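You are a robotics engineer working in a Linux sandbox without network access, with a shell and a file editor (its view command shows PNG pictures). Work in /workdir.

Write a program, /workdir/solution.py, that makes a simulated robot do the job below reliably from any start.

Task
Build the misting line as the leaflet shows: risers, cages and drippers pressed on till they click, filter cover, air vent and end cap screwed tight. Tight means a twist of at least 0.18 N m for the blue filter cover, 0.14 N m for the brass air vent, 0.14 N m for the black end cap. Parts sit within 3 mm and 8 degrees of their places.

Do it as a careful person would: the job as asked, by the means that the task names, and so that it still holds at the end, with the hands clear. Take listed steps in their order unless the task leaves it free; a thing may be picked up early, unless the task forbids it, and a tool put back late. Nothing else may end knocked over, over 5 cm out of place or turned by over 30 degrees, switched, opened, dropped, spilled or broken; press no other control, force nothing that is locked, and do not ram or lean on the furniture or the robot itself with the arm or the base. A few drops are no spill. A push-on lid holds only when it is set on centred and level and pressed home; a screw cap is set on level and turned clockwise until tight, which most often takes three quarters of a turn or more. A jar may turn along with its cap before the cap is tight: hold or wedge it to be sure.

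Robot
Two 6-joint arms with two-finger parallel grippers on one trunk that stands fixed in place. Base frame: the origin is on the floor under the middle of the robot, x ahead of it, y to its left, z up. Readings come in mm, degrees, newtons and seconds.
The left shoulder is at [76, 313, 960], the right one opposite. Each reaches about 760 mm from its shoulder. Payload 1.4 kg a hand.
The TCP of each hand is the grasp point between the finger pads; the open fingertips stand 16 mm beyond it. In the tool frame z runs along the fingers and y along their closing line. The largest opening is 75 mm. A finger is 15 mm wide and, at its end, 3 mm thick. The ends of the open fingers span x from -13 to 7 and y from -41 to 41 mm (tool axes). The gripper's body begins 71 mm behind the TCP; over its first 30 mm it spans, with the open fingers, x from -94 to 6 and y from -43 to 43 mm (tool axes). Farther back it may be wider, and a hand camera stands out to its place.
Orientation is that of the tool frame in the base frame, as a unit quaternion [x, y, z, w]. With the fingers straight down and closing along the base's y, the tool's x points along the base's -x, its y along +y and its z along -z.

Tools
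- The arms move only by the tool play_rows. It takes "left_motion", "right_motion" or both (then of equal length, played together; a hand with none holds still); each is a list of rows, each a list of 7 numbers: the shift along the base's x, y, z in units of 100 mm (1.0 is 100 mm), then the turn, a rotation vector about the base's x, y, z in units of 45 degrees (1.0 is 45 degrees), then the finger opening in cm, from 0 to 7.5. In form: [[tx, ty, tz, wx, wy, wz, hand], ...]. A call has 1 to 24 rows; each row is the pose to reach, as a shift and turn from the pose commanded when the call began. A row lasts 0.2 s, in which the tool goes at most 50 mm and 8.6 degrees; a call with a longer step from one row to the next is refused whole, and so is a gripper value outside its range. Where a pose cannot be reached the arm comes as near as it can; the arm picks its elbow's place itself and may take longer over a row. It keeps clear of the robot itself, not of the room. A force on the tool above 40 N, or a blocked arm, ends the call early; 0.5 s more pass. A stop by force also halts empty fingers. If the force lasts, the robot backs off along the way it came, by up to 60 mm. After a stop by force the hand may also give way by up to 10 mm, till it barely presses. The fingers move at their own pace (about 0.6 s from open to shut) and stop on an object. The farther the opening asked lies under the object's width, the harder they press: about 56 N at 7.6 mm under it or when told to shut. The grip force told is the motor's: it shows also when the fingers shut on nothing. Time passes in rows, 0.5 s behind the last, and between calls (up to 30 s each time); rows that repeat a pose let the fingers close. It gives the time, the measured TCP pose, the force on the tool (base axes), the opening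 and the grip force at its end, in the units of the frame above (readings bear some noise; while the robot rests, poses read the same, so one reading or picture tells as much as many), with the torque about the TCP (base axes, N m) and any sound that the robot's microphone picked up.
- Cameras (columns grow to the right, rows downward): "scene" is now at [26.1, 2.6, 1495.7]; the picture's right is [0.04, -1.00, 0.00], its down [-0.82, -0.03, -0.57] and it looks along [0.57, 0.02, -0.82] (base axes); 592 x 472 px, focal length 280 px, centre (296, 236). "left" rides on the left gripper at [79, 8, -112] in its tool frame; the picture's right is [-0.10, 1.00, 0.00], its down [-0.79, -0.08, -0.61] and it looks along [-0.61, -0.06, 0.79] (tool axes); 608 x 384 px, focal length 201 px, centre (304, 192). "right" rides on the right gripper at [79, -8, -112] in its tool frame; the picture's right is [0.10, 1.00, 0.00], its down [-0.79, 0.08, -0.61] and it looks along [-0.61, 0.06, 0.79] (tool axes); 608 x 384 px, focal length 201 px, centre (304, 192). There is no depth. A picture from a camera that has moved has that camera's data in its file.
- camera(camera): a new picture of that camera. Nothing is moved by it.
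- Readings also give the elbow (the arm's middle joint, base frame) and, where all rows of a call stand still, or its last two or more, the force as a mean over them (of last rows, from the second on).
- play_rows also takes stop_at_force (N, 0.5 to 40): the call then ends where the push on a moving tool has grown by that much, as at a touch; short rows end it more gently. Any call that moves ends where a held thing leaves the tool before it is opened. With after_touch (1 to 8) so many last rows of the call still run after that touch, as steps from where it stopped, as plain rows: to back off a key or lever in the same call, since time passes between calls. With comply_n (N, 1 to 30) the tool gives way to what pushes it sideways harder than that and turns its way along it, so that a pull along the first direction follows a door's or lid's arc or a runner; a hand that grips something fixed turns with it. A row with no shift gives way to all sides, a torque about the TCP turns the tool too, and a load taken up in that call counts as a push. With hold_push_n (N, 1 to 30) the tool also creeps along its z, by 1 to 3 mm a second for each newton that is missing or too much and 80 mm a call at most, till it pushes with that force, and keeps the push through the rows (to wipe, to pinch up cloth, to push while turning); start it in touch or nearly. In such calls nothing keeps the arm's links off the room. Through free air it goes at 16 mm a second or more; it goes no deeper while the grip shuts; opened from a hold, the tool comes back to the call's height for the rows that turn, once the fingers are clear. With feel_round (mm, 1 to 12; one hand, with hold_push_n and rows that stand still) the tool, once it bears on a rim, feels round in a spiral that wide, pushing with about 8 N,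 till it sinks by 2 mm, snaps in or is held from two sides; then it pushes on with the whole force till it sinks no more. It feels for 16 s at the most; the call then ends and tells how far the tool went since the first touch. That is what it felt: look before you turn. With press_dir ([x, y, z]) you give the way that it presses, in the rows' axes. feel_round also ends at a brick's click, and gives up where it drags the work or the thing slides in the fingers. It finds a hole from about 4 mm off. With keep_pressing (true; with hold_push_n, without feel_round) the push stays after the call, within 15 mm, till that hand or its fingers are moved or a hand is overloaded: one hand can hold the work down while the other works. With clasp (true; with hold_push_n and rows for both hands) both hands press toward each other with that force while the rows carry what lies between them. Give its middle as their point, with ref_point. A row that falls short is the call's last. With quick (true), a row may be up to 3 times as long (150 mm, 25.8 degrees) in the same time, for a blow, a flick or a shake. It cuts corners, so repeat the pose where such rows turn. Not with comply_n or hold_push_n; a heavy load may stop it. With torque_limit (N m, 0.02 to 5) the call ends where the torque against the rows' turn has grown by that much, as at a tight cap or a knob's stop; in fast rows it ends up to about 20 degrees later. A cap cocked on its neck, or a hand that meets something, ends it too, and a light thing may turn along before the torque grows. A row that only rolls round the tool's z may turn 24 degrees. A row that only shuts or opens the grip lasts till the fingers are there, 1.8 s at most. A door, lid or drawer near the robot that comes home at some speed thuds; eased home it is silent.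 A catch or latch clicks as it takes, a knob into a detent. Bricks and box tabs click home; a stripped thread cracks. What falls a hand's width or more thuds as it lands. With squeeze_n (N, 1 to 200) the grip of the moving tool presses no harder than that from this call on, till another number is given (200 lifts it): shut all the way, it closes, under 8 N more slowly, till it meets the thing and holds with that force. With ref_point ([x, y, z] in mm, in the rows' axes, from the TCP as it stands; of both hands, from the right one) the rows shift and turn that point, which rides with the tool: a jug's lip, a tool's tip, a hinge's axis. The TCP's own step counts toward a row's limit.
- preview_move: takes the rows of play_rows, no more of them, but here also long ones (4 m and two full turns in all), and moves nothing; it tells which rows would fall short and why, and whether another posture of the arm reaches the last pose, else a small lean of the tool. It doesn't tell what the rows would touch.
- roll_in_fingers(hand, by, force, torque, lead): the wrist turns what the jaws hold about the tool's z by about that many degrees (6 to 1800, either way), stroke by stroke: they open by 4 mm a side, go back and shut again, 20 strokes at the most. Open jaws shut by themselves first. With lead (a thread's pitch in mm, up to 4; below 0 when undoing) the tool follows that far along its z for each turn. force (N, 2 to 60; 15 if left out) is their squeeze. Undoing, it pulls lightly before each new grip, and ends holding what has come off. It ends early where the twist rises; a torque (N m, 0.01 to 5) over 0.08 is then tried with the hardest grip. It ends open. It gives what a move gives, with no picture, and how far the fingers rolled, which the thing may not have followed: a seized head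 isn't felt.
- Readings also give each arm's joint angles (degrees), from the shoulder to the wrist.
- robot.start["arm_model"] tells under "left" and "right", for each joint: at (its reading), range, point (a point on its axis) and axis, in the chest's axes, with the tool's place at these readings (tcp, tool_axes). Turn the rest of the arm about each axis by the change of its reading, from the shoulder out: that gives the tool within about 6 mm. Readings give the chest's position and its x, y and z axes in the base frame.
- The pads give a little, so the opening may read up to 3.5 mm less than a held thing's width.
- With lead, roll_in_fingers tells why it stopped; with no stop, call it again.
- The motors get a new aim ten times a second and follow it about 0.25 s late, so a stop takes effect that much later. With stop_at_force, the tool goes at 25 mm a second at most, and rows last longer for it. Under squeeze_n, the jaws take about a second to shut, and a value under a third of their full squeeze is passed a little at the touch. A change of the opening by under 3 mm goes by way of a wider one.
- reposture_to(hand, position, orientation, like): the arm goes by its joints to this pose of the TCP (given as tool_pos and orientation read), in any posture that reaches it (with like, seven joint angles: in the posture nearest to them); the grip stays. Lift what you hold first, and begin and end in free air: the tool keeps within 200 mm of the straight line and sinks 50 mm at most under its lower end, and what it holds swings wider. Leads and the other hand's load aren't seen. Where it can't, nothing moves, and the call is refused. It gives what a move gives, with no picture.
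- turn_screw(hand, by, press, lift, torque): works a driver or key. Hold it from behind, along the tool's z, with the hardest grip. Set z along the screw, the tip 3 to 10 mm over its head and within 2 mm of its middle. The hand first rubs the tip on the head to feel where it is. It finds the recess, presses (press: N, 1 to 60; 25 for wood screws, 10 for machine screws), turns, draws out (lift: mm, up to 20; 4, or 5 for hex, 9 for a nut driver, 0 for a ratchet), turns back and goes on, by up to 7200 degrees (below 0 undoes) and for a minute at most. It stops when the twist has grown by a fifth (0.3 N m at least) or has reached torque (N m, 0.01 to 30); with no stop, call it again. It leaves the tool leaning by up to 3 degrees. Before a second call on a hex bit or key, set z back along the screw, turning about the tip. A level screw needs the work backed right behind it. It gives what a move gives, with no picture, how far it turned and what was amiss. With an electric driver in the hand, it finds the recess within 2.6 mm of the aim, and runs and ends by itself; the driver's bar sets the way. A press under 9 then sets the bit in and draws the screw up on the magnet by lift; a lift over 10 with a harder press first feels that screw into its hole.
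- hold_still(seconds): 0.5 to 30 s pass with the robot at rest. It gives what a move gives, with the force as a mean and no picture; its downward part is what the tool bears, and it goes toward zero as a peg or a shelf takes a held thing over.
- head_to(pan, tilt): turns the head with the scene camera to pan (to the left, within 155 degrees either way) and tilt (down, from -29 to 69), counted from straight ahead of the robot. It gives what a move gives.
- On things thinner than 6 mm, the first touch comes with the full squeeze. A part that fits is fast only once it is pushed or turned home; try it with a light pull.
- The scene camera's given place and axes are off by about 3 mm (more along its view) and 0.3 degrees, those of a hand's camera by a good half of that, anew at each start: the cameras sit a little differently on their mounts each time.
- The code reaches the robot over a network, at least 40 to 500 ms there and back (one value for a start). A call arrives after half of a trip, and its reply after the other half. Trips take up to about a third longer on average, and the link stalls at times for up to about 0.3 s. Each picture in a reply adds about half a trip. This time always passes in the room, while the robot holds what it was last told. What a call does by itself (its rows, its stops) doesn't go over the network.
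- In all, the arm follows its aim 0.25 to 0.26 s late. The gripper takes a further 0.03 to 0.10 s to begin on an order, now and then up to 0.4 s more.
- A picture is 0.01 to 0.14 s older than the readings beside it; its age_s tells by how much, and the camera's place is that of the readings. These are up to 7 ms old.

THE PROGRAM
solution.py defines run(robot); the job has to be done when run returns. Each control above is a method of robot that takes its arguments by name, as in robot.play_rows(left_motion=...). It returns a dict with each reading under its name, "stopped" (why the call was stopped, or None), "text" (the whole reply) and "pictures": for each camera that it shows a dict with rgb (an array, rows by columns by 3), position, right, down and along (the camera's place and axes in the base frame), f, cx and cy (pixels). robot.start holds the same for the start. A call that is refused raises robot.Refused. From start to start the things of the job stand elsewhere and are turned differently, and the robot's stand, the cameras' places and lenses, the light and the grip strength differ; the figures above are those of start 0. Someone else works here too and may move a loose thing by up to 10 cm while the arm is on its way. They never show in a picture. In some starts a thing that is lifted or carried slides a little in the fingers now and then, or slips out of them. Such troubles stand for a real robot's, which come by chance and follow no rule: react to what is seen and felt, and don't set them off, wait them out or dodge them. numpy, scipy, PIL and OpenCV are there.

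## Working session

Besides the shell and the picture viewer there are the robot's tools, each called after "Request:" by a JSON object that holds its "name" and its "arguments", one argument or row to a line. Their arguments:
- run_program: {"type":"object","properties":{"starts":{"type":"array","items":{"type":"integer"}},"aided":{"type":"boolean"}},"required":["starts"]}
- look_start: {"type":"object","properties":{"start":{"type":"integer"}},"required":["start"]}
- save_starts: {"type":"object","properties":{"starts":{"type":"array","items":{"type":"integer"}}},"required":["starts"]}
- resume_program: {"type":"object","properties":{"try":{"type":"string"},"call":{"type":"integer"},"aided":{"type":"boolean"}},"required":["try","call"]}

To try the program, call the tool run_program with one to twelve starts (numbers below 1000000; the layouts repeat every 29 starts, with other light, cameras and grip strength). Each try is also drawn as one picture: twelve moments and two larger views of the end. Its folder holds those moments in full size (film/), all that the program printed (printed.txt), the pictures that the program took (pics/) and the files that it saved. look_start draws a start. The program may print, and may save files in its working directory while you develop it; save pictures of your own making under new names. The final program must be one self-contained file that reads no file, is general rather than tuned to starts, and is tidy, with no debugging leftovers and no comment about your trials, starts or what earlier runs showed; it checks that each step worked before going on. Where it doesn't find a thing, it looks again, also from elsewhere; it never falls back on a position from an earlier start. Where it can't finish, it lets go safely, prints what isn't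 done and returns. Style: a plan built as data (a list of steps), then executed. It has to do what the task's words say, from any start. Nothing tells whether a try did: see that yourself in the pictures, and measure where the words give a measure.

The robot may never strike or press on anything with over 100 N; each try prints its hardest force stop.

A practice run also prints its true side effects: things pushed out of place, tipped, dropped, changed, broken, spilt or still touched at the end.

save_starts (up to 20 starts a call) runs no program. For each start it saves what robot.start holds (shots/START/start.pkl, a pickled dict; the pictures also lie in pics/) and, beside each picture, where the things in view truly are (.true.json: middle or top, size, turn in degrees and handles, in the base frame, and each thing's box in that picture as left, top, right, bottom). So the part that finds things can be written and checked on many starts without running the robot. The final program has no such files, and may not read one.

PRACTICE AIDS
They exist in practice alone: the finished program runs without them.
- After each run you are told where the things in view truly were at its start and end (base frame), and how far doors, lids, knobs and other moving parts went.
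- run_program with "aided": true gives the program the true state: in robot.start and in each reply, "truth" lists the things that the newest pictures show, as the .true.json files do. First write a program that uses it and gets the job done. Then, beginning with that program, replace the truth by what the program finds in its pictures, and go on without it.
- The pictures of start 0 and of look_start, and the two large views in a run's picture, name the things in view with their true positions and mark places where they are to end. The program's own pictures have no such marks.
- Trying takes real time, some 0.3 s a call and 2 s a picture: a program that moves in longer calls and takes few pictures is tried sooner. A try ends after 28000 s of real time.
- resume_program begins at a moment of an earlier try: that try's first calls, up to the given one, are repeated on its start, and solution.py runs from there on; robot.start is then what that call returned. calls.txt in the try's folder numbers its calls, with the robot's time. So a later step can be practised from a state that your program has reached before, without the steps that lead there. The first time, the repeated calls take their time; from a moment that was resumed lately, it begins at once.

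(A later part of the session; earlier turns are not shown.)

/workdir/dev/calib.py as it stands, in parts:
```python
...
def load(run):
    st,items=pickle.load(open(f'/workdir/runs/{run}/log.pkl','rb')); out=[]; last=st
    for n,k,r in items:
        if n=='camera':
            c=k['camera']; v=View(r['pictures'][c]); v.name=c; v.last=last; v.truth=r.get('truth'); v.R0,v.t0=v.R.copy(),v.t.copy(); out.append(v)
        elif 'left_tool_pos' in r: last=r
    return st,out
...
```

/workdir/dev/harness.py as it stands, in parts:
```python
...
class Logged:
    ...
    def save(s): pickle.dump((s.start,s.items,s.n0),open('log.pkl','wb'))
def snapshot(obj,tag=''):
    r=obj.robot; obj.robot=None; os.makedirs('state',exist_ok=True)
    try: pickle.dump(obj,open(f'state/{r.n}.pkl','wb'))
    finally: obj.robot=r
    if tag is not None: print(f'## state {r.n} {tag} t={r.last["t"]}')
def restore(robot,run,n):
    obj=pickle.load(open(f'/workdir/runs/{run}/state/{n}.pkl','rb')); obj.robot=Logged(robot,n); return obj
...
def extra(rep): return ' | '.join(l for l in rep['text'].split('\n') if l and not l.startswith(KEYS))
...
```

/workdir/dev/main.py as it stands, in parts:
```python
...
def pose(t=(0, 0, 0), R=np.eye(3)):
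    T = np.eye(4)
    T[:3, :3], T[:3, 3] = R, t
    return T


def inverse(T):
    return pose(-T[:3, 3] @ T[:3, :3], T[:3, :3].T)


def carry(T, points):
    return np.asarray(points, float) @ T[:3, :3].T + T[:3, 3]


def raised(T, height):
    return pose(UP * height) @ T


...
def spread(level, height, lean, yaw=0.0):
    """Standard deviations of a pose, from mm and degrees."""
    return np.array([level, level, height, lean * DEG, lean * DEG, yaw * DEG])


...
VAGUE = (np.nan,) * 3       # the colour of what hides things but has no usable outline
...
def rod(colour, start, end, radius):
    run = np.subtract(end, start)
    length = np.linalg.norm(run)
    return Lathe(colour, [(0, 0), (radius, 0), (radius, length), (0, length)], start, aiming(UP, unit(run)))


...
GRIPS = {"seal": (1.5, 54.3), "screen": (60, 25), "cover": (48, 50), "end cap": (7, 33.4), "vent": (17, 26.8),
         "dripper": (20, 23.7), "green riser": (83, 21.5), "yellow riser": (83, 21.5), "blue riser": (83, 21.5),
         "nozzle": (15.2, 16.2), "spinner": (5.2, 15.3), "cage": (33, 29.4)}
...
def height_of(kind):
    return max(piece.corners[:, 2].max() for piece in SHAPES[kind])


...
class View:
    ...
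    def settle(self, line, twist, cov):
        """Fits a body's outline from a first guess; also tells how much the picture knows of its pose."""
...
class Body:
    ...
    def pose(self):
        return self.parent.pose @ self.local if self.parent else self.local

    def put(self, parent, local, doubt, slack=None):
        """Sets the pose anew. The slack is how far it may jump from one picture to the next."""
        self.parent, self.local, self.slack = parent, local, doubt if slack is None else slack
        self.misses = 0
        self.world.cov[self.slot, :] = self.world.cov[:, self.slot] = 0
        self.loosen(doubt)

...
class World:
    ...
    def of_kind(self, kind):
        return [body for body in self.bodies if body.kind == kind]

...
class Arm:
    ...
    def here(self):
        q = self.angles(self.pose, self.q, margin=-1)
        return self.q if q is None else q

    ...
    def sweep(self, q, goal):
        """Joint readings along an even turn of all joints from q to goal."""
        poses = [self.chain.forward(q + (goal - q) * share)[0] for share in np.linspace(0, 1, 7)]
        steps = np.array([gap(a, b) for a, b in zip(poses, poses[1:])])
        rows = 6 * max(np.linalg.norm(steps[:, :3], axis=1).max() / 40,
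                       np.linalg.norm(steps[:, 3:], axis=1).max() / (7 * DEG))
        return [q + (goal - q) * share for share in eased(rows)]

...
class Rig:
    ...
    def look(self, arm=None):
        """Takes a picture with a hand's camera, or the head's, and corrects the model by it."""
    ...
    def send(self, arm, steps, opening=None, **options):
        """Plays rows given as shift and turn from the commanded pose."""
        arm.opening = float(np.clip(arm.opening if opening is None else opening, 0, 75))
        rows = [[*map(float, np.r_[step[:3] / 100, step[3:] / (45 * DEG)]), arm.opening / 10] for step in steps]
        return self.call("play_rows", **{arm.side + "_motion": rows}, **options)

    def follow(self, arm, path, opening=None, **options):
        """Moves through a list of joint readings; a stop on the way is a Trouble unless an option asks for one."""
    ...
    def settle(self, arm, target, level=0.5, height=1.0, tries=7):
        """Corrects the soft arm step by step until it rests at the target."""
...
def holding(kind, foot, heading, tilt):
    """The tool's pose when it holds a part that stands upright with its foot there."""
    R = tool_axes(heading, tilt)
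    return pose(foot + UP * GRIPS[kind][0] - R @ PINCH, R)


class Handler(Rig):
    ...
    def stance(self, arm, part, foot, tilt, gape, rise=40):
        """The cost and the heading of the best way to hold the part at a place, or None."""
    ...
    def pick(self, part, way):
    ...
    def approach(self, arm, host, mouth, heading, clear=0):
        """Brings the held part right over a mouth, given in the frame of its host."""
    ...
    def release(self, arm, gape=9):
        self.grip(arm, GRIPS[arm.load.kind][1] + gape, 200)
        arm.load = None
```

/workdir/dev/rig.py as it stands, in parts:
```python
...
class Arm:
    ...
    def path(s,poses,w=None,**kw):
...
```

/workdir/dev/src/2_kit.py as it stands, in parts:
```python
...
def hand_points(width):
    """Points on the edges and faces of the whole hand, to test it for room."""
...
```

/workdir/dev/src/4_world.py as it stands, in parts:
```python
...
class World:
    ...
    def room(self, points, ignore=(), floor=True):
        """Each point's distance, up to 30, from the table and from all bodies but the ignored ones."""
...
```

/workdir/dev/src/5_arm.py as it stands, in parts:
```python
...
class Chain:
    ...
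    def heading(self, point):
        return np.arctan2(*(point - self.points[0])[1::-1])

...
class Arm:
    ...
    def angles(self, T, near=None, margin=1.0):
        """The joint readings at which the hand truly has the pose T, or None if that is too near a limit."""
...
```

```bash
cd /workdir/dev; cat src/5_arm.py src/6_rig.py src/7_handling.py
```

```text
# ---------------------------------------------------------------- the arms

JOINTS = [0, 1, 3, 4, 5, 6]     # the third of the seven readings belongs to no joint


class Chain:
    """The nominal kinematics of one arm."""

    def __init__(self, start, side):
        model = start["arm_model"][side]
        chest = pose(start["chest position"], np.transpose(start["chest axes"]))
        self.zero, self.limits = np.radians(model["at"])[JOINTS], np.radians(model["range"])[JOINTS]
        self.points = carry(chest, model["point"])[JOINTS]
        self.axes = unit(np.array(model["axis"])[JOINTS] @ chest[:3, :3].T)
        u, _, v = np.linalg.svd(chest[:3, :3] @ np.transpose(model["tool_axes"]))
        self.tool = pose(carry(chest, model["tcp"]), u @ v)
        self.span = np.linalg.norm(np.diff(self.points[1:4], axis=0), axis=1).sum()

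    def forward(self, q):
        """The tool's pose, and a point on each joint's axis with its direction."""
        R, t, points, axes = np.eye(3), np.zeros(3), [], []
        for point, axis, angle in zip(self.points, self.axes, q - self.zero):
            points.append(R @ point + t)
            axes.append(R @ axis)
            R = R @ rot(axis * angle)
            t = points[-1] - R @ point
        return pose(t, R) @ self.tool, np.array(points), np.array(axes)

    def solve(self, T, q=None):
        """Joint angles for a pose, or None."""
        if q is None:
            q = np.array([self.heading(T[:3, 3]) * self.axes[0, 2], 0.7, 1.4, 0.5, 1.57, 0])
        if np.linalg.norm(carry(T @ inverse(self.tool), self.points[3]) - self.points[1]) > self.span + 110:
            return None
        weight = np.array([1, 1, 1, 200, 200, 200])
        for _ in range(16):
            now, points, axes = self.forward(q)
            error = gap(now, T) * weight
            if np.abs(error).max() < 0.03:
                return q
            J = np.c_[np.cross(axes, now[:3, 3] - points), axes].T * weight[:, None]
            step = np.linalg.solve(J.T @ J + 4 * np.eye(6), J.T @ error)
            q = np.clip(q + step * min(1, 0.5 / np.abs(step).max()), *self.limits.T)
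        return None

    def heading(self, point):
        return np.arctan2(*(point - self.points[0])[1::-1])

    def weights(self, q):
        """The torque of gravity on each joint, roughly, in N m."""
        tool, points, axes = self.forward(q)
        masses = [(2, points[1:3].mean(0), 1.3), (3, points[2:4].mean(0), 1.0), (4, points[4], 0.4),
                  (5, points[5], 0.35), (6, carry(tool, [-35, 0, -95]), 0.75)]
        levers = np.cross(axes, UP)
        return sum(0.00981 * kg * (np.arange(6) < n) * (levers * (at - points)).sum(1) for n, at, kg in masses)


class Arm:
    """Where one hand truly is: its readings, and the joints' offset, play and sag and the stand's shift."""

    parent, known = None, True
    PLAY = 0.12 * DEG

    def __init__(self, world, start, side):
        self.world, self.side, self.chain = world, side, Chain(start, side)
        self.slot, self.errors = world.enrol(self, 21), np.zeros(21)
        self.errors[15] = 0.4 * DEG
        world.cov[self.slot, self.slot] = np.diag(np.r_[
            np.radians([0.4, 0.6, 0.7, 2.5, 1.2, 2.5]), [self.PLAY] * 6, np.radians([0, 0.06, 0.1, 0.3, 0.3, 0.3]),
            7, 7, 5] ** 2)
        self.fingers, self.camera, self.load = Body(world, "fingers"), Body(world, "camera"), None
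        self.fingers.put(self, np.eye(4), np.zeros(6))
        self.q, self.width, self.bias, self.pictures = np.radians(start[side + "_joint angles"])[JOINTS], None, 0, 0
        self.update(start)
        R = self.reading[:3, :3].T @ picture_pose(start["pictures"][side])[:3, :3]
        self.mount = pose((79, 7.7 if side == "left" else -7.7, -112.4), R)
        self.camera.put(self, self.mount, spread(1.2, 2.2, 0.2, 0.2))
        self.opening = self.width
        world.arms.append(self)

    def update(self, reply):
        """Takes in the readings of a reply; joints that have moved have a new play."""
        side, cov = self.side, self.world.cov
        self.told = pose(reply[side + "_tool_pos"], Rotation.from_quat(reply[side + "_orientation"]).as_matrix())
        self.reading = pose(self.bias + np.zeros(3)) @ self.told
        self.force, self.torque = np.array(reply[side + "_force"]), np.array(reply[side + "_torque"])
        before, self.q = self.q, np.radians(reply[side + "_joint angles"])[JOINTS]
        travel = np.abs(self.q - before)
        kept, play = np.exp(-travel / (1.5 * DEG)), self.slot.start + np.arange(6, 12)
        self.errors[6:12] *= kept
        cov[play] *= kept[:, None]
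        cov[:, play] *= kept
        cov[play, play] += (1 - kept ** 2) * self.PLAY ** 2
        cov[play - 6, play - 6] += travel * (0.08 * DEG) ** 2
        if self.width is None or abs(reply[side + "_width"] - self.width) > 0.15:
            self.width = reply[side + "_width"]
            self.fingers.pieces, self.rest = hand_shape(self.width)
        self.refresh()

    def pictured(self, picture):
        """A picture's own pose is the newest reading; it also shows the bias of the others."""
        self.reading = picture_pose(picture) @ inverse(self.mount)
        self.pictures += 1
        self.bias = self.bias + (self.reading[:3, 3] - self.told[:3, 3] - self.bias) / min(self.pictures, 10)
        self.refresh()

    def bend(self, q):
        return self.errors[:6] + self.errors[6:12] + self.errors[12:18] * self.chain.weights(q)

    def refresh(self):
        bent, self.joints, self.axes = self.chain.forward(self.q + self.bend(self.q))
        self.joints += self.errors[18:]
        self.pose = pose(self.errors[18:]) @ bent @ inverse(self.chain.forward(self.q)[0]) @ self.reading

    def nudge(self, step):
        self.errors += step
        self.refresh()

    def jacobian(self):
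        J, twists = np.zeros((6, len(self.world.cov))), np.c_[np.cross(self.joints, self.axes), self.axes].T
        J[:, self.slot] = np.c_[twists, twists, twists * self.chain.weights(self.q), np.eye(6, 3)]
        return J

    def solids(self):
        return [(self.rest, self.pose), ([rod(VAGUE, *self.joints[i:i + 2], 55) for i in (1, 2)], np.eye(4))]

    def pose_at(self, q):
        return pose(self.errors[18:]) @ self.chain.forward(q + self.bend(q))[0]

    def angles(self, T, near=None, margin=1.0):
        """The joint readings at which the hand truly has the pose T, or None if that is too near a limit."""
        q = self.chain.solve(pose(-self.errors[18:]) @ T, None if near is None else near + self.bend(near))
        if q is not None:
            q = q - self.bend(q - self.bend(q))
            low, high = self.chain.limits.T + margin * np.radians([[3, 3, 18, 3, 8, 3], [-3, -3, -3, -3, -8, -3]])
            if (q > low).all() and (q < high).all():
                return q
        return None

    def here(self):
        q = self.angles(self.pose, self.q, margin=-1)
        return self.q if q is None else q

    def straight(self, q, target, speed=30, margin=0.3):
        """Joint readings along a straight line from q to a pose, or None."""
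        start, path = self.pose_at(q), [q]
        step = gap(start, target)
        for share in eased(max(np.linalg.norm(step[:3]) / speed, np.linalg.norm(step[3:]) / (7 * DEG))):
            path.append(self.angles(moved(start, share * step), path[-1], margin))
            if path[-1] is None:
                return None
        return path[1:]

    def sweep(self, q, goal):
        """Joint readings along an even turn of all joints from q to goal."""
        poses = [self.chain.forward(q + (goal - q) * share)[0] for share in np.linspace(0, 1, 7)]
        steps = np.array([gap(a, b) for a, b in zip(poses, poses[1:])])
        rows = 6 * max(np.linalg.norm(steps[:, :3], axis=1).max() / 40,
                       np.linalg.norm(steps[:, 3:], axis=1).max() / (7 * DEG))
        return [q + (goal - q) * share for share in eased(rows)]

    def points(self, width=None):
        """Points on the hand and on what it holds, in the tool's frame."""
        points = [hand_points(round(self.width if width is None else width))]
        if self.load:
            points += [carry(self.load.local, piece.corners) for piece in self.load.pieces]
        return np.vstack(points)


def eased(rows):
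    """Shares of a way, at most 1 / rows apart, that start and end gently."""
    if rows < 0.3:
        return [1.0]
    steps = np.array([0.5] + [1] * int(rows) + [0.6, 0.25])
    return steps.cumsum() / steps.sum()


# ---------------------------------------------------------------- moving and looking

class Trouble(Exception):
    """Something went wrong that another attempt may mend."""


class Rig:
    """The robot's controls, kept in step with the model."""

    def __init__(self, robot):
        self.robot, self.world = robot, World()
        self.arms = [Arm(self.world, robot.start, side) for side in ("left", "right")]
        self.head = Body(self.world, "camera")

    def call(self, name, **arguments):
        reply = getattr(self.robot, name)(**arguments)
        for arm in self.arms:
            arm.update(reply)
        return reply

    def turn_head(self, pan, tilt):
        self.call("head_to", pan=pan, tilt=tilt)
        self.head.local = None

    def look(self, arm=None):
        """Takes a picture with a hand's camera, or the head's, and corrects the model by it."""
        name = arm.side if arm else "scene"
        picture = self.robot.camera(camera=name)["pictures"][name]
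        if arm:
            arm.pictured(picture)
        elif not self.head.known:
            self.head.put(None, picture_pose(picture), spread(2.5, 3.5, 0.35, 0.35))
        view = View(picture, arm.camera if arm else self.head)
        self.world.observe(view)
        return view

    def send(self, arm, steps, opening=None, **options):
        """Plays rows given as shift and turn from the commanded pose."""
        arm.opening = float(np.clip(arm.opening if opening is None else opening, 0, 75))
        rows = [[*map(float, np.r_[step[:3] / 100, step[3:] / (45 * DEG)]), arm.opening / 10] for step in steps]
        return self.call("play_rows", **{arm.side + "_motion": rows}, **options)

    def follow(self, arm, path, opening=None, **options):
        """Moves through a list of joint readings; a stop on the way is a Trouble unless an option asks for one."""
        if path is None:
            raise Trouble("out of reach")
        start = arm.chain.forward(arm.here())[0]
        for first in range(0, len(path), 24):
            poses = [arm.chain.forward(q)[0] for q in path[first:first + 24]]
            reply = self.send(arm, [gap(start, T) for T in poses], opening, **options)
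            if reply["stopped"]:
                if not options:
                    raise Trouble(f"the {arm.side} arm was stopped: {reply['stopped']}")
                break
            start = poses[-1]
        return reply

    def move(self, arm, target, speed=30, opening=None, **options):
        return self.follow(arm, arm.straight(arm.here(), target, speed, margin=0.1), opening, **options)

    def settle(self, arm, target, level=0.5, height=1.0, tries=7):
        """Corrects the soft arm step by step until it rests at the target."""
        for _ in range(tries):
            error = gap(arm.pose, target)
            if np.hypot(*error[:2]) < level and abs(error[2]) < height and np.linalg.norm(error[3:]) < 1.2 * DEG:
                return True
            self.move(arm, moved(arm.pose, error * [0.85, 0.85, 0.7, 0.7, 0.7, 0.7]), 10)
        return False

    def grip(self, arm, opening, squeeze=None):
        options = {"squeeze_n": squeeze} if squeeze else {}
        return self.send(arm, [np.zeros(6)] * 3, opening, **options)

    def travel(self, arm, target, opening=None):
        """Goes up, over and down to a pose in free air, above everything that stands loose."""
        world, q, goal = self.world, arm.here(), arm.angles(target, margin=0.3)
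        points = arm.points(max(arm.width, opening or 0))
        tops = [carry(body.pose, piece.corners)[:, 2].max() for body in world.bodies for piece in body.pieces
                if body.known and body.kind != "leaflet" and not body.fitted and body is not arm.load]
        floor = max(tops, default=TABLE + 200) + 20
        if goal is None:
            raise Trouble("out of reach")
        for extra in (0, 25, 50, 80, 120):
            up, down = (self.lifted(arm, at, points, floor + extra) for at in (q, goal))
            over = arm.sweep(up[-1], down[-1])
            if all(world.room(carry(arm.pose_at(at), points), [arm.load]).min() > 11 for at in over[1:-2]):
                return self.follow(arm, up[1:] + over + down[::-1], opening)
        raise Trouble("no free way")

    @staticmethod
    def lifted(arm, q, points, floor):
        """The way straight up from q until the points are above the floor, leaning forward where reach runs out."""
        T = arm.pose_at(q)
        rise = floor - carry(T, points)[:, 2].min()
        if rise > 3:
            for lean in (0, 5, 10, 20):
                top = moved(raised(T, rise), np.r_[0, 0, 0, -T[:3, 1] * lean * DEG])
                path = arm.straight(q, top)
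                if path:
                    return [q] + path
        return [q]

    def park(self, arm):
        sign = 1 if arm.side == "left" else -1
        target = pose((320, 420 * sign, 1010), tool_axes(0, 25 * DEG))
        if np.linalg.norm(gap(arm.pose, target)[:3]) > 40:
            self.travel(arm, target)

    def clear_for(self, arm):
        for other in self.arms:
            if other is not arm:
                self.park(other)

    def viewpoint(self, arm, point, distance, swing=0.0):
        """A pose from which the hand's camera looks down at the point, past the fingers."""
        for tilt in (20, 30, 40, 50, 60):
            R = tool_axes(arm.chain.heading(point) + swing, tilt * DEG)
            sight = unit(R @ arm.mount[:3, :3] @ [0, -0.5, 1])
            T = pose(point - sight * distance - R @ arm.mount[:3, 3], R)
            T = raised(T, max(0, TABLE + 125 - carry(T, arm.points())[:, 2].min()))
            for up, back in itertools.product((0, 40), (0, 40)):
                at = pose(-back * unit(sight * [1, 1, 0])) @ raised(T, up)
                if arm.angles(at) is not None and self.world.room(carry(at, arm.points()), [arm.load]).min() > 28:
                    return at
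        return None

    def recognise(self, view, lying=False):
        """Gives up bodies that aren't where they were, and looks for all that are missing."""
        world = self.world
        for body in world.bodies:
            if body.known and body.misses and not body.fitted and body.parent not in self.arms and body is not world.line:
                if not body.sure:
                    body.not_at = body.not_at[-3:] + [body.pose[:2, 3]]
                body.parent = body.local = None
        found = [world.find(view, body, lying) for body in world.bodies if body.local is None or not body.sure]
        return any(found)

    def survey(self):
        """Finds the kit with the head's camera, then measures it, and the arms, with the hands' cameras."""
        world = self.world
        for arm in self.arms:
            self.park(arm)
        for pan, tilt in ((0, 52), (8, 56), (-8, 48)):
            self.turn_head(pan, tilt)
            self.recognise(self.look())
            if world.line.known:
                break
        else:
            raise Trouble("the manifold isn't in sight")
        for arm, spots in zip(self.arms, (((80, -90), (-70, -90), (170, -170)), ((320, -90), (480, -20), (230, -170)))):
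            self.clear_for(arm)
            for distance, (x, y) in zip((300, 260, 230), spots):
                target = self.viewpoint(arm, carry(world.line.pose, [x, y, 0]), distance)
                if target is not None:
                    self.travel(arm, target)
                    self.recognise(self.look(arm))


# ---------------------------------------------------------------- picking and placing

Way = namedtuple("Way", "cost arm tilt start end")      # the hand's headings at both ends of a carry
SWINGS = np.radians([0, 12, -12, 25, -25, 40, -40, 55, -55, 70, -70, 90, -90])
TILTS = np.radians([35, 40, 30, 45, 25, 50, 55, 20, 60, 65, 70])


def holding(kind, foot, heading, tilt):
    """The tool's pose when it holds a part that stands upright with its foot there."""
    R = tool_axes(heading, tilt)
    return pose(foot + UP * GRIPS[kind][0] - R @ PINCH, R)


class Handler(Rig):
    """Picks parts up and brings them to places."""

    def ease(self, arm, T, width, ignore, rise=40):
        """How awkward it is to come straight down to a pose: 0 at best, None if it can't be done."""
        q = arm.angles(T)
        top = None if q is None else arm.angles(raised(T, rise), q)
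        if top is None:
            return None
        points, share = hand_points(round(width)), 1.5
        need = np.minimum(0.2 + 0.12 * np.linalg.norm(points - PINCH - points * [0, 1, 0], axis=1), 11)
        for height in (0, 12, 30, 55, 85):
            share = min(share, (self.world.room(carry(raised(T, height), points), ignore) / need).min())
            if share < 0.5:
                return None
        return 1.5 - share + max(0.0, 40 - min(q[2], top[2]) / DEG) / 50

    def stance(self, arm, part, foot, tilt, gape, rise=40):
        """The cost and the heading of the best way to hold the part at a place, or None."""
        best = None
        for swing in SWINGS:
            heading, cost = arm.chain.heading(foot) + swing, 0.25 * abs(swing)
            if best and cost > best[0]:
                break
            awkward = self.ease(arm, holding(part.kind, foot, heading, tilt), GRIPS[part.kind][1] + gape, [part], rise)
            if awkward is not None and (not best or cost + awkward < best[0]):
                best = (cost + awkward, heading)
        return best

    def way(self, part, source, ending, arms=None):
        """The best Way to carry a part; ending(arm, tilt) gives the cost and the heading at the far end."""
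        best = None
        for tilt, arm in itertools.product(TILTS, arms or self.arms):
            cost = 0.6 * abs(tilt - TILTS[0])
            if best and cost > best.cost:
                continue
            end = ending(arm, tilt)
            start = end and self.stance(arm, part, source, tilt, 13)
            if start and (not best or cost + start[0] + end[0] < best.cost):
                best = Way(cost + start[0] + end[0], arm, tilt, start[1], end[1])
        return best

    def pick(self, part, way):
        arm, (pinch, width) = way.arm, GRIPS[part.kind]

        def target(height=0.0):
            return raised(holding(part.kind, part.pose[:3, 3], way.start, way.tilt), height)

        self.clear_for(arm)
        above = height_of(part.kind) - pinch + 22
        self.travel(arm, target(above + 6), width + 13)
        planned = part.pose[:3, 3]
        self.look(arm)
        if (part.score or 0) < 0.42 or np.linalg.norm(part.pose[:3, 3] - planned) > 8:
            raise Trouble(f"the {part.kind} isn't where it was")
        self.settle(arm, target(above), 1.5, 5)
        self.move(arm, target(7), 12)
        self.settle(arm, target(1), 1.0, 1.5)
        self.look(arm)
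        if (part.score or 0) < 0.42:
            self.move(arm, target(above))
            raise Trouble(f"the {part.kind} isn't between the fingers")
        self.settle(arm, target(), 0.8, 0.9)
        local, holder = inverse(arm.pose) @ part.pose, part.parent
        local = pose(local[:3, 3], aiming(local[:3, 2], unit(local[:3, 2] * [1, 0, 1])) @ local[:3, :3])
        local[1, 3] = 0
        reply = self.grip(arm, 0, 200)
        print('  grip', part.kind, arm.width, reply[arm.side+'_gripper_force'], gap(arm.pose, target())[:3], part.score)
        part.put(arm, self.about_pinch(part, local), spread(0.7, 0.6, 1.5), HELD)
        arm.load = part
        if holder:
            holder.loosen(spread(1.5, 0, 0, 1))
        self.move(arm, raised(arm.pose, 24 if holder else 18), 8)
        before = part.local
        self.look(arm)
        print('  lifted', part.score, arm.width, gap(before, part.local) * [1, 1, 1, 57, 57, 57])

    @staticmethod
    def about_pinch(part, local):
        return local

    @staticmethod
    def bringing(arm, foot, heading):
        """The tool's pose that sets what it holds upright with its foot there."""
        local = arm.load.local
        R = tool_axes(heading, 0)
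        R = aiming(R @ local[:3, 2], UP) @ R
        return pose(foot - R @ local[:3, 3], R)

    def approach(self, arm, host, mouth, heading, clear=0):
        """Brings the held part right over a mouth, given in the frame of its host."""
        def target(height):
            return self.bringing(arm, carry(host.pose, mouth) + UP * height, heading)

        self.travel(arm, target(clear + 24))
        self.look(arm)
        print('  over', arm.load.score, host.score)
        self.move(arm, target(clear + 9), 10)
        self.settle(arm, target(clear + 4), 0.8, 1.5)
        self.look(arm)
        print('  near', arm.load.score, host.score, gap(arm.pose, target(clear + 4)) * [1, 1, 1, 57, 57, 57])
        self.settle(arm, target(clear + 3), 0.4, 1.5)

    def release(self, arm, gape=9):
        self.grip(arm, GRIPS[arm.load.kind][1] + gape, 200)
        arm.load = None
```

```bash
cd /workdir/runs/008_start6; ls . film pics state; cat printed.txt; cat calls.txt | tail -40 | cut -c1-250
```

```text
.:
calls.txt
film
film.png
log.pkl
pics
printed.txt
solution.py
state

film:
00_0s.png
01_5s.png
02_17s.png
03_22s.png
04_32s.png
05_50s.png
06_56s.png
07_66s.png
08_73s.png
09_79s.png
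10_92s.png
11_96s.png

pics:
000_left.json
000_left.png
000_right.json
000_right.png
000_scene.json
000_scene.png
005_scene.json
005_scene.png
008_left.json
008_left.png
011_left.json
011_left.png
013_left.json
013_left.png
017_right.json
017_right.png
020_right.json
020_right.png
022_right.json
022_right.png
026_left.json
026_left.png
035_left.json
035_left.png
039_left.json
039_left.png
042_left.json
042_left.png
046_left.json
046_left.png
057_left.json
057_left.png
059_left.json
059_left.png
063_left.json
063_left.png

state:
17.pkl
43.pkl
50.pkl
## state 17 survey t=43.1
seal left 1.28 [50.   29.52 -7.17] 1.3s
  grip seal 52.4 53.1 [-0.11  0.59  0.11] 0.5719751696953077
  lifted 0.5179168040149857 52.4 [-0.9  -0.12  0.37 -0.13  0.35  0.15]
  over 0.5602341444481056 0.6640493789551408
  near 0.4885275130180561 0.6309030675409664 [ 0.45  0.8  -1.27 -0.01 -0.16  0.31]
  [43] ready: foot [ 0.29 -0.4  19.13] lean [0. 0.] w 52.4 F [-2.5  1.1  0.9] T [ 0.02 -0.03 -0.01] sc 0.49 0.63
## state 43 seal ready t=81.4
  [44] push: foot [-0.15  3.2   3.16] lean [-0.2 -0.6] w 52.4 F [-3.8 -0.3  5.4] T [-0.04  0.05 -0.03] t=85.1 None 
  [45] seen: foot [-0.28  1.91  4.28] lean [0.1 0.2] w 52.4 F [-3.8 -0.3  5.4] T [-0.04  0.05 -0.03] sc 0.47 0.63
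  [46] push: foot [-0.59  2.01  3.73] lean [0.  0.1] w 52.4 F [-6.1 -0.5  6.4] T [-0.07  0.05 -0.06] t=89.5 None 
  [47] seen: foot [-0.33  1.99  4.18] lean [-0.   0.1] w 52.4 F [-6.1 -0.5  6.4] T [-0.07  0.05 -0.06] sc 0.47 0.63
  [50] left seal 0.37536788984850594 [ 0.    0.   59.18] [-0.03  0.12]
## state 50 seal done t=93.4
screen left 0.05 [40.   -8.25 -7.16] 0.1s
Traceback (most recent call last):
  File "solution.py", line 9, in run
    a=fetch(g,p,M,[0,0,mouth],seat)
  File "/workdir/dev/exp.py", line 11, in fetch
    g.pick(part,way); g.approach(way.arm,host,mouth,way.end,clear); rel(g,way.arm,host,seat,'ready'); snapshot(g,part.kind+' ready')
    ~~~~~~^^^^^^^^^^
  File "/workdir/dev/main.py", line 1148, in pick
    self.travel(arm, target(above + 6), width + 13)
    ~~~~~~~~~~~^^^^^^^^^^^^^^^^^^^^^^^^^^^^^^^^^^^^
  File "/workdir/dev/main.py", line 1013, in travel
    return self.follow(arm, up[1:] + over + down[::-1], opening)
           ~~~~~~~~~~~^^^^^^^^^^^^^^^^^^^^^^^^^^^^^^^^^^^^^^^^^^
  File "/workdir/dev/main.py", line 979, in follow
    raise Trouble(f"the {arm.side} arm was stopped: {reply['stopped']}")
main.Trouble: the left arm was stopped: stopped in row 5 (left hand): the force on the tool passed its limit at 49 N (the readings are from after the stop); the commanded pose is now the measured one
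12 35.4 s play_rows
13 35.6 s camera
14 39.3 s play_rows
15 39.5 s camera
16 43.1 s play_rows
17 43.4 s camera
18 49.8 s play_rows
19 53.7 s play_rows
20 53.9 s camera
21 55.6 s play_rows
22 56.5 s play_rows
23 57.5 s play_rows
24 59.0 s play_rows
25 60.3 s play_rows
26 61.2 s play_rows
27 61.5 s camera
28 62.8 s play_rows
29 64.3 s play_rows
30 66.0 s play_rows
31 66.3 s camera
32 70.8 s play_rows
33 71.0 s camera
34 73.1 s play_rows
35 74.5 s play_rows
36 74.7 s camera
37 75.9 s play_rows
38 76.8 s play_rows
39 77.7 s play_rows
40 78.6 s play_rows
41 79.5 s play_rows
42 80.5 s play_rows
43 81.4 s play_rows
44 85.1 s play_rows
45 85.3 s camera
46 89.5 s play_rows
47 89.8 s camera
48 91.6 s play_rows
49 93.4 s play_rows
50 93.6 s camera
51 95.7 s play_rows
```

View /workdir/runs/008_start6/film.png

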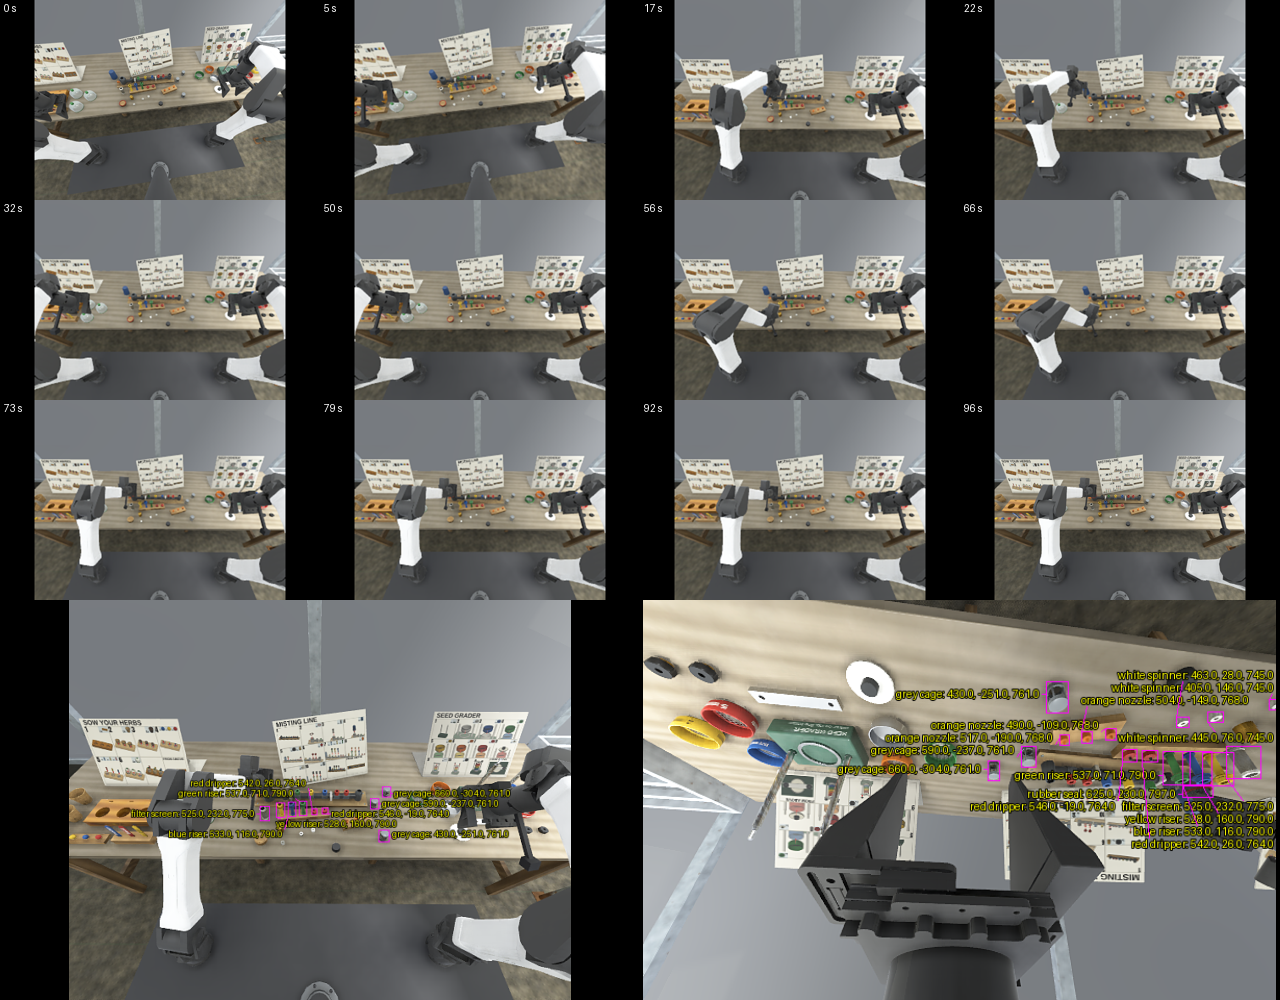

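```bash
cd /workdir/dev; cat > /workdir/tmp/lg.py <<'E'
import sys,pickle
sys.path.insert(0,'/workdir/dev')
from harness import *
run,a,b=sys.argv[1],int(sys.argv[2]),int(sys.argv[3])
st,items,n0=pickle.load(open(f'/workdir/runs/{run}/log.pkl','rb'))
for i,(nm,kw,rep) in enumerate(items):
    n=n0+i+1
    if a<=n<=b and nm!='camera':
        side='left' if 'left_motion' in kw or kw.get('hand')=='left' else 'right'
        rows=kw.get(side+'_motion')
        print(n,nm,side,{k:v for k,v in kw.items() if 'motion' not in k}, 'rows',len(rows or []), (np.array(rows[-1])*[100,100,100,45,45,45,10]) if rows else '')
        if len(sys.argv)>4 and rows: print(np.array(rows)*[100,100,100,45,45,45,10])
        if rep: print('    ',rep[side+'_tool_pos'],'w',rep[side+'_width'],'F',rep[side+'_force'],rep['stopped'],extra(rep))
E
python3 /workdir/tmp/lg.py 008_start6 43 50;python3 /workdir/tmp/lg.py 008_start6 51 51 v
```

```text
43 play_rows left {} rows 1 [ 0.75  0.11  0.97 -0.04 -0.14  0.08  0.  ]
     [616.7, 232.8, 827.8] w 52.4 F [-2.5, 1.1, 0.9] None 
44 play_rows left {'hold_push_n': 3, 'press_dir': [0, 0, -1]} rows 15 [0. 0. 0. 0. 0. 0. 0.]
     [620.1, 233.3, 811.6] w 52.4 F [-3.8, -0.3, 5.4] None 
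46 play_rows left {'hold_push_n': 6, 'press_dir': [0, 0, -1]} rows 15 [0. 0. 0. 0. 0. 0. 0.]
     [620.1, 233.2, 811.2] w 52.4 F [-6.1, -0.5, 6.4] None 
48 play_rows left {'squeeze_n': 200} rows 3 [ 0.   0.   0.   0.   0.   0.  63.3]
     [619.4, 233.9, 801.6] w 63.5 F [-0.7, 0.4, 1.3] None 
49 play_rows left {} rows 5 [ 0.02 -0.   27.58 -0.   -0.01 -0.   63.3 ]
     [616.0, 234.8, 817.2] w 63.5 F [-0.1, -0.2, -0.2] None 
51 play_rows left {} rows 13 [-97.     0.19  35.4    0.95   8.64  -1.25  38.  ]
[[ -0.02   0.    12.35  -0.    -0.     0.    38.  ]
 [ -0.07   0.01  37.05  -0.    -0.     0.    38.  ]
 [ -0.1    0.01  51.86  -0.    -0.01   0.    38.  ]
 [ -0.12   0.01  58.04  -0.    -0.01   0.    38.  ]
 [-13.77  -0.35  59.5    0.13   1.28  -0.19  38.  ]
 [-42.    -0.67  61.69   0.4    3.86  -0.57  38.  ]
 [-71.34  -0.44  62.85   0.69   6.44  -0.94  38.  ]
 [-89.43  -0.03  63.02   0.87   7.99  -1.16  38.  ]
 [-97.06   0.2   62.97   0.95   8.63  -1.25  38.  ]
 [-97.06   0.2   62.97   0.95   8.63  -1.25  38.  ]
 [-97.05   0.2   57.87   0.95   8.63  -1.25  38.  ]
 [-97.02   0.2   45.61   0.95   8.64  -1.25  38.  ]
 [-97.     0.19  35.4    0.95   8.64  -1.25  38.  ]]
     [615.4, 233.6, 820.4] w 41.3 F [-4.7, 1.4, 3.3] stopped in row 5 (left hand): the force on the tool passed its limit at 49 N (the readings are from after the stop); the commanded pose is now the measured one stops so far: 1, the hardest at 49 N | stopped in row 5 (left hand): the force on the tool passed its limit at 49 N (the readings are from after the stop); the commanded pose is now the measured one
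```

```bash
cd /workdir/dev; cat rep.py build.sh; python3 - <<'E'
from rep import rep
rep('''                return self.follow(arm, up[1:] + over + down[::-1], opening)
''','''                if len(up) > 1:
                    self.follow(arm, up[1:])
                return self.follow(arm, arm.sweep(arm.here(), down[-1]) + down[::-1], opening)
''')
E
./build.sh
cat > exp.py <<'E'
from harness import *
from main import *
def rel(g,arm,host,at,tag,rep=None,p=None):
    p=p or arm.load
    T=inverse(host.pose)@p.pose
    print(f'  [{g.robot.n}] {tag}: foot',(T[:3,3]-at).round(2),'lean',np.degrees(T[:2,2]).round(1),'w',arm.width,'F',arm.force,'T',arm.torque,*([f'sc {p.score or 0:.2f} {host.score or 0:.2f}'] if rep is None else [f't={rep["t"]}',rep['stopped'],extra(rep)]))
def fetch(g,part,host,mouth,seat,clear=0,tilts=None):
    foot=carry(host.pose,seat); t0=time.time()
    if tilts is not None: main.TILTS=np.radians(tilts)
    way=g.way(part,part.pose[:3,3],lambda arm,tilt:g.stance(arm,part,foot,tilt,9))
    print(part.kind,way.arm.side,round(way.cost,2),np.degrees(way[2:]),f'{time.time()-t0:.1f}s')
    g.pick(part,way); g.approach(way.arm,host,mouth,way.end,clear); rel(g,way.arm,host,seat,'ready'); snapshot(g,part.kind+' ready')
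    g.heading=way.end
    return way.arm
def push(g,arm,n,rows=10,**kw):
    return g.send(arm,[np.zeros(6)]*rows,hold_push_n=n,press_dir=[0,0,-1],**kw)
def relax(g,arm):
    for _ in range(3):
        if arm.force[2]<3: break
        g.send(arm,[np.r_[arm.force*[0,0,1.3]*s,0,0,0] for s in (.3,.6,.9,1)])
def leave(g,arm,host,seat,doubt=spread(1,3,2)):
    p=arm.load; T=inverse(host.pose)@p.pose; relax(g,arm); rel(g,arm,host,seat,'relaxed'); g.release(arm); p.put(host,pose([seat[0],seat[1],T[2,3]],T[:3,:3]),doubt); p.fitted=True
    g.settle(arm,raised(arm.pose,height_of(p.kind)-GRIPS[p.kind][0]+25),3,4); g.look(arm)
    print(f'  [{g.robot.n}] left',p.kind,p.score,p.local[:3,3],np.degrees(p.local[:2,2])); snapshot(g,p.kind+' done')
E
cat > ../solution.py <<'E'
import sys; sys.path.insert(0,'/workdir/dev')
from exp import *
def run(robot):
    g=restore(robot,'008_start6',17); r=g.robot; w=g.world; M=w.line
    try:
        for p,x in zip(w.of_kind('dripper'),(303,345)):
            seat=[x,0,47.6]
            a=fetch(g,p,M,[x,0,62],seat)
            if x==303:
                for n in (3,6,10,15,20,25):
                    rel(g,a,M,seat,f'push {n}',push(g,a,n,15))
                    if 'click' in r.last['text']: break
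            else:
                rel(g,a,M,seat,'push',push(g,a,3,8))
                rel(g,a,M,seat,'feel',push(g,a,20,8,feel_round=3))
            g.look(a); rel(g,a,M,seat,'seen')
            leave(g,a,M,seat)
    except Exception: traceback.print_exc(file=sys.stdout)
    r.save()
E
```

```text
"""usage in python: from rep import rep, between"""
import glob
def _f(old):
    hits=[f for f in sorted(glob.glob('/workdir/dev/src/*.py')) if old in open(f).read()]
    assert len(hits)==1 and open(hits[0]).read().count(old)==1,(hits,old[:70]); return hits[0]
def rep(old,new):
    f=_f(old); s=open(f).read(); open(f,'w').write(s.replace(old,new))
def between(a,b,new):
    f=_f(a); s=open(f).read(); i=s.index(a); j=s.index(b,i+len(a)) if b else len(s); open(f,'w').write(s[:i]+new+s[j:])
#!/bin/bash
cd /workdir/dev; cat src/[0-9]*.py > main.py
```

Request:
{"name": "resume_program", "arguments": {
  "try": "008_start6",
  "call": 17
}}

```text
start 6: the program ran to its end; ended at 44 s after 0 calls; force stops 0; side effects: none; picture: runs/009_start6/film.png
truly, at the start (base frame, mm): orange nozzle middle [490.0, -109.0, 768.0], turned -71.0 degrees; white spinner middle [445.0, 76.0, 745.0], turned -121.0 degrees; orange nozzle middle [504.0, -149.0, 768.0], turned -71.0 degrees; white spinner middle [405.0, 146.0, 745.0], turned -112.0 degrees; orange nozzle middle [517.0, -190.0, 768.0], turned -71.0 degrees; white spinner middle [463.0, 28.0, 745.0], turned -55.0 degrees; filter screen middle [525.0, 232.0, 775.0], turned -82.0 degrees; rubber seal middle [421.0, 232.0, 758.0], turned -93.0 degrees; green riser middle [537.0, 71.0, 790.0], turned -84.0 degrees; grey cage middle [430.0, -251.0, 761.0], turned -85.0 degrees; yellow riser middle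 [528.0, 160.0, 790.0], turned -84.0 degrees; grey cage middle [590.0, -237.0, 761.0], turned -92.0 degrees; blue riser middle [533.0, 116.0, 790.0], turned -84.0 degrees; grey cage middle [660.0, -304.0, 761.0], turned -71.0 degrees; red dripper middle [542.0, 26.0, 764.0], turned -84.0 degrees; red dripper middle [546.0, -19.0, 764.0], turned -84.0 degrees
truly, at the end (base frame, mm): orange nozzle middle [490.0, -109.0, 768.0], turned -71.0 degrees; white spinner middle [445.0, 76.0, 745.0], turned -121.0 degrees; orange nozzle middle [504.0, -149.0, 768.0], turned -71.0 degrees; white spinner middle [405.0, 146.0, 745.0], turned -112.0 degrees; orange nozzle middle [517.0, -190.0, 768.0], turned -71.0 degrees; white spinner middle [463.0, 28.0, 745.0], turned -55.0 degrees; filter screen middle [525.0, 232.0, 775.0], turned -82.0 degrees; rubber seal middle [421.0, 232.0, 758.0], turned -93.0 degrees; green riser middle [537.0, 71.0, 790.0], turned -84.0 degrees; grey cage middle [430.0, -251.0, 761.0], turned -85.0 degrees; yellow riser middle [528.0, 160.0, 790.0], turned -84.0 degrees; grey cage middle [590.0, -237.0, 761.0], turned -92.0 degrees; blue riser middle [533.0, 116.0, 790.0], turned -84.0 degrees; grey cage middle [660.0, -304.0, 761.0], turned -71.0 degrees; red dripper middle [542.0, 26.0, 764.0], turned -84.0 degrees; red dripper middle [546.0, -19.0, 764.0], turned -84.0 degrees
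Traceback (most recent call last):
  File "solution.py", line 8, in run
    a=fetch(g,p,M,[x,0,62],seat)
  File "/workdir/dev/exp.py", line 11, in fetch
    print(part.kind,way.arm.side,round(way.cost,2),np.degrees(way[2:]),f'{time.time()-t0:.1f}s')
                    ^^^^^^^
AttributeError: 'NoneType' object has no attribute 'arm'
```

```bash
cd /workdir/dev; cat > /workdir/tmp/t1.py <<'E'
import sys; sys.path.insert(0,'/workdir/dev')
from exp import *
g=pickle.load(open('/workdir/runs/008_start6/state/17.pkl','rb')); w=g.world; M=w.line
for p,x in zip(w.of_kind('dripper'),(303,345)):
    foot=carry(M.pose,[x,0,47.6]); print(p.pose[:3,3],foot)
    for arm in g.arms:
        for t in sorted(TILTS):
            print(arm.side,round(t/DEG),g.stance(arm,p,p.pose[:3,3],t,13),g.stance(arm,p,foot,t,9))
a=g.arms[1]; p=w.of_kind('dripper')[0]
for t in (25,35,45):
  T=holding('dripper',p.pose[:3,3],a.chain.heading(p.pose[:3,3]),t*DEG); print(a.angles(T))
  pts=hand_points(37)
  for b in w.bodies:
    d=w.room(carry(T,pts),[x for x in w.bodies if x is not b],floor=False)
    if d.min()<10: print(t,b.kind,d.min().round(1),pts[d.argmin()])
E
python3 /workdir/tmp/t1.py
```

```text
[541.43  25.55 745.85] [624.53 -74.16 787.13]
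left 20 None None
left 25 None None
left 30 None None
left 35 None None
left 40 None None
left 45 None None
left 50 None (0.0, -0.5853771922025779)
left 55 None (0.0, -0.5853771922025779)
left 60 None (0.0, -0.5853771922025779)
left 65 None (0.05235987755982989, -0.37593768196325833)
left 70 None (0.132984974804138, -0.37593768196325833)
right 20 None None
right 25 None None
right 30 None (0.08198591657613263, 0.3805104593247259)
right 35 None (0.0, 0.3805104593247259)
right 40 None (0.0, 0.3805104593247259)
right 45 None (0.0, 0.3805104593247259)
right 50 None (0.0, 0.3805104593247259)
right 55 None (0.0, 0.3805104593247259)
right 60 None (0.1090830782496456, -0.0558218536738565)
right 65 None (0.17453292519943295, -0.3176212414730059)
right 70 None (0.17453292519943295, -0.3176212414730059)
[545.75 -19.36 745.72] [ 624.38 -116.16  787.08]
left 20 None None
left 25 None None
left 30 (1.037421957934947, -1.018012659449992) None
left 35 (0.7407445958796586, -1.018012659449992) None
left 40 (1.0866017853848973, -1.018012659449992) None
left 45 None None
left 50 None None
left 55 (0.4761510625175963, -0.14534803345282737) (0.05894343884940938, -0.6354476622829504)
left 60 (1.0235883120549316, -0.3722408362120902) (0.0, -0.6354476622829504)
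left 65 None (0.1369704632913446, -0.4260081520436308)
left 70 None None
right 20 None None
right 25 None (0.36154898360322035, 0.31487404601070274)
right 30 None (0.0, 0.31487404601070274)
right 35 None (0.0, 0.31487404601070274)
right 40 None (0.0, 0.31487404601070274)
right 45 None (0.0, 0.31487404601070274)
right 50 None (0.0, 0.31487404601070274)
right 55 (0.5862097367598307, -0.1742994546760267) (0.0, 0.31487404601070274)
right 60 (1.0235883120549316, 0.7332717563610247) (0.0, 0.31487404601070274)
right 65 None (0.46059053887291856, -0.38325765478702906)
right 70 None None
[0.61 1.12 0.91 0.61 1.55 0.03]
25 manifold -3.6 [-60.5  -28.58  40.  ]
25 riser block -6.0 [-15.42  16.5   40.  ]
25 green riser -4.2 [-47.73  35.   -33.82]
25 dripper 6.0 [  4.18 -17.92  15.  ]
25 dripper 9.3 [  6.2  -23.77   1.  ]
[0.61 0.95 1.31 0.2  1.55 0.03]
35 manifold 1.3 [-60.5  -28.58  40.  ]
35 riser block -3.8 [-15.42  16.5   40.  ]
35 green riser -4.3 [-54.12  33.96 -23.46]
35 dripper 6.0 [  4.18 -17.92  15.  ]
35 dripper 7.6 [  6.2  -24.27  -2.  ]
[ 0.61  0.86  1.58 -0.16  1.55  0.03]
45 manifold 4.5 [-60.5  -28.58  40.  ]
45 riser block -0.2 [-15.42  16.5   40.  ]
45 green riser -1.8 [-54.12  33.96 -23.46]
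45 dripper 6.0 [  4.18 -17.92  15.  ]
45 dripper 5.8 [  6.2  -24.46  -3.  ]
```

```bash
cd /workdir/dev; python3 - <<'E'
from rep import rep
rep("rod(VAGUE, (-44, 0, -100), (-44, 0, -240), 33)","rod(VAGUE, (-44, 0, -240), (-44, 0, -100), 33)")
E
./build.sh; python3 /workdir/tmp/t1.py
```

```text
[541.43  25.55 745.85] [624.53 -74.16 787.13]
left 20 None None
left 25 None None
left 30 None None
left 35 None None
left 40 None None
left 45 None None
left 50 None (0.0, -0.5853771922025779)
left 55 None (0.0, -0.5853771922025779)
left 60 None (0.0, -0.5853771922025779)
left 65 None (0.05235987755982989, -0.37593768196325833)
left 70 None (0.132984974804138, -0.37593768196325833)
right 20 None None
right 25 None None
right 30 (0.9802600722029511, 1.5544313309429847) (0.08198591657613263, 0.3805104593247259)
right 35 (0.3287790255849517, 1.5544313309429847) (0.0, 0.3805104593247259)
right 40 (0.2399827721492203, 1.5544313309429847) (0.0, 0.3805104593247259)
right 45 (0.6509286746717187, 1.5544313309429847) (0.0, 0.3805104593247259)
right 50 (0.7726908930196534, 0.803939752585423) (0.0, 0.3805104593247259)
right 55 None (0.0, 0.3805104593247259)
right 60 None (0.1090830782496456, -0.0558218536738565)
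right 65 None (0.17453292519943295, -0.3176212414730059)
right 70 None (0.17453292519943295, -0.3176212414730059)
[545.75 -19.36 745.72] [ 624.38 -116.16  787.08]
left 20 None None
left 25 (0.057520249771376084, -0.5816803464514098) None
left 30 (0.05235987755982989, -0.3722408362120902) None
left 35 (0.05235987755982989, -0.3722408362120902) None
left 40 (0.05235987755982989, -0.3722408362120902) None
left 45 (0.05235987755982989, -0.3722408362120902) None
left 50 (0.05235987755982989, -0.3722408362120902) None
left 55 (0.08818912145273054, -0.3722408362120902) (0.05894343884940938, -0.6354476622829504)
left 60 (1.0235883120549316, -0.3722408362120902) (0.0, -0.6354476622829504)
left 65 None (0.1369704632913446, -0.4260081520436308)
left 70 None None
right 20 (0.0, 0.5238322461217051) None
right 25 (0.0, 0.5238322461217051) (0.36154898360322035, 0.31487404601070274)
right 30 (0.0, 0.5238322461217051) (0.0, 0.31487404601070274)
right 35 (0.0, 0.5238322461217051) (0.0, 0.31487404601070274)
right 40 (0.0, 0.5238322461217051) (0.0, 0.31487404601070274)
right 45 (0.0, 0.5238322461217051) (0.0, 0.31487404601070274)
right 50 (0.0, 0.5238322461217051) (0.0, 0.31487404601070274)
right 55 (0.05235987755982989, 0.7332717563610247) (0.0, 0.31487404601070274)
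right 60 (1.0235883120549316, 0.7332717563610247) (0.0, 0.31487404601070274)
right 65 None (0.46059053887291856, -0.38325765478702906)
right 70 None None
[0.61 1.12 0.91 0.61 1.55 0.03]
25 riser block 2.5 [ 6.2  21.35 15.  ]
25 green riser -4.2 [-47.73  35.   -33.82]
25 dripper 6.0 [  4.18 -17.92  15.  ]
25 dripper 9.3 [  6.2  -23.77   1.  ]
[0.61 0.95 1.31 0.2  1.55 0.03]
35 riser block 2.1 [ 6.2  21.35 15.  ]
35 green riser -4.3 [-54.12  33.96 -23.46]
35 dripper 6.0 [  4.18 -17.92  15.  ]
35 dripper 7.6 [  6.2  -24.27  -2.  ]
[ 0.61  0.86  1.58 -0.16  1.55  0.03]
45 riser block 1.8 [ 6.2  21.35 15.  ]
45 green riser -1.8 [-54.12  33.96 -23.46]
45 dripper 6.0 [  4.18 -17.92  15.  ]
45 dripper 5.8 [  6.2  -24.46  -3.  ]
```

```bash
cd /workdir; sed -i "s/zip(w.of_kind('dripper'),(303,345))/zip(w.of_kind('dripper')[::-1],(303,345))/" solution.py
```

```text
(no output)
```

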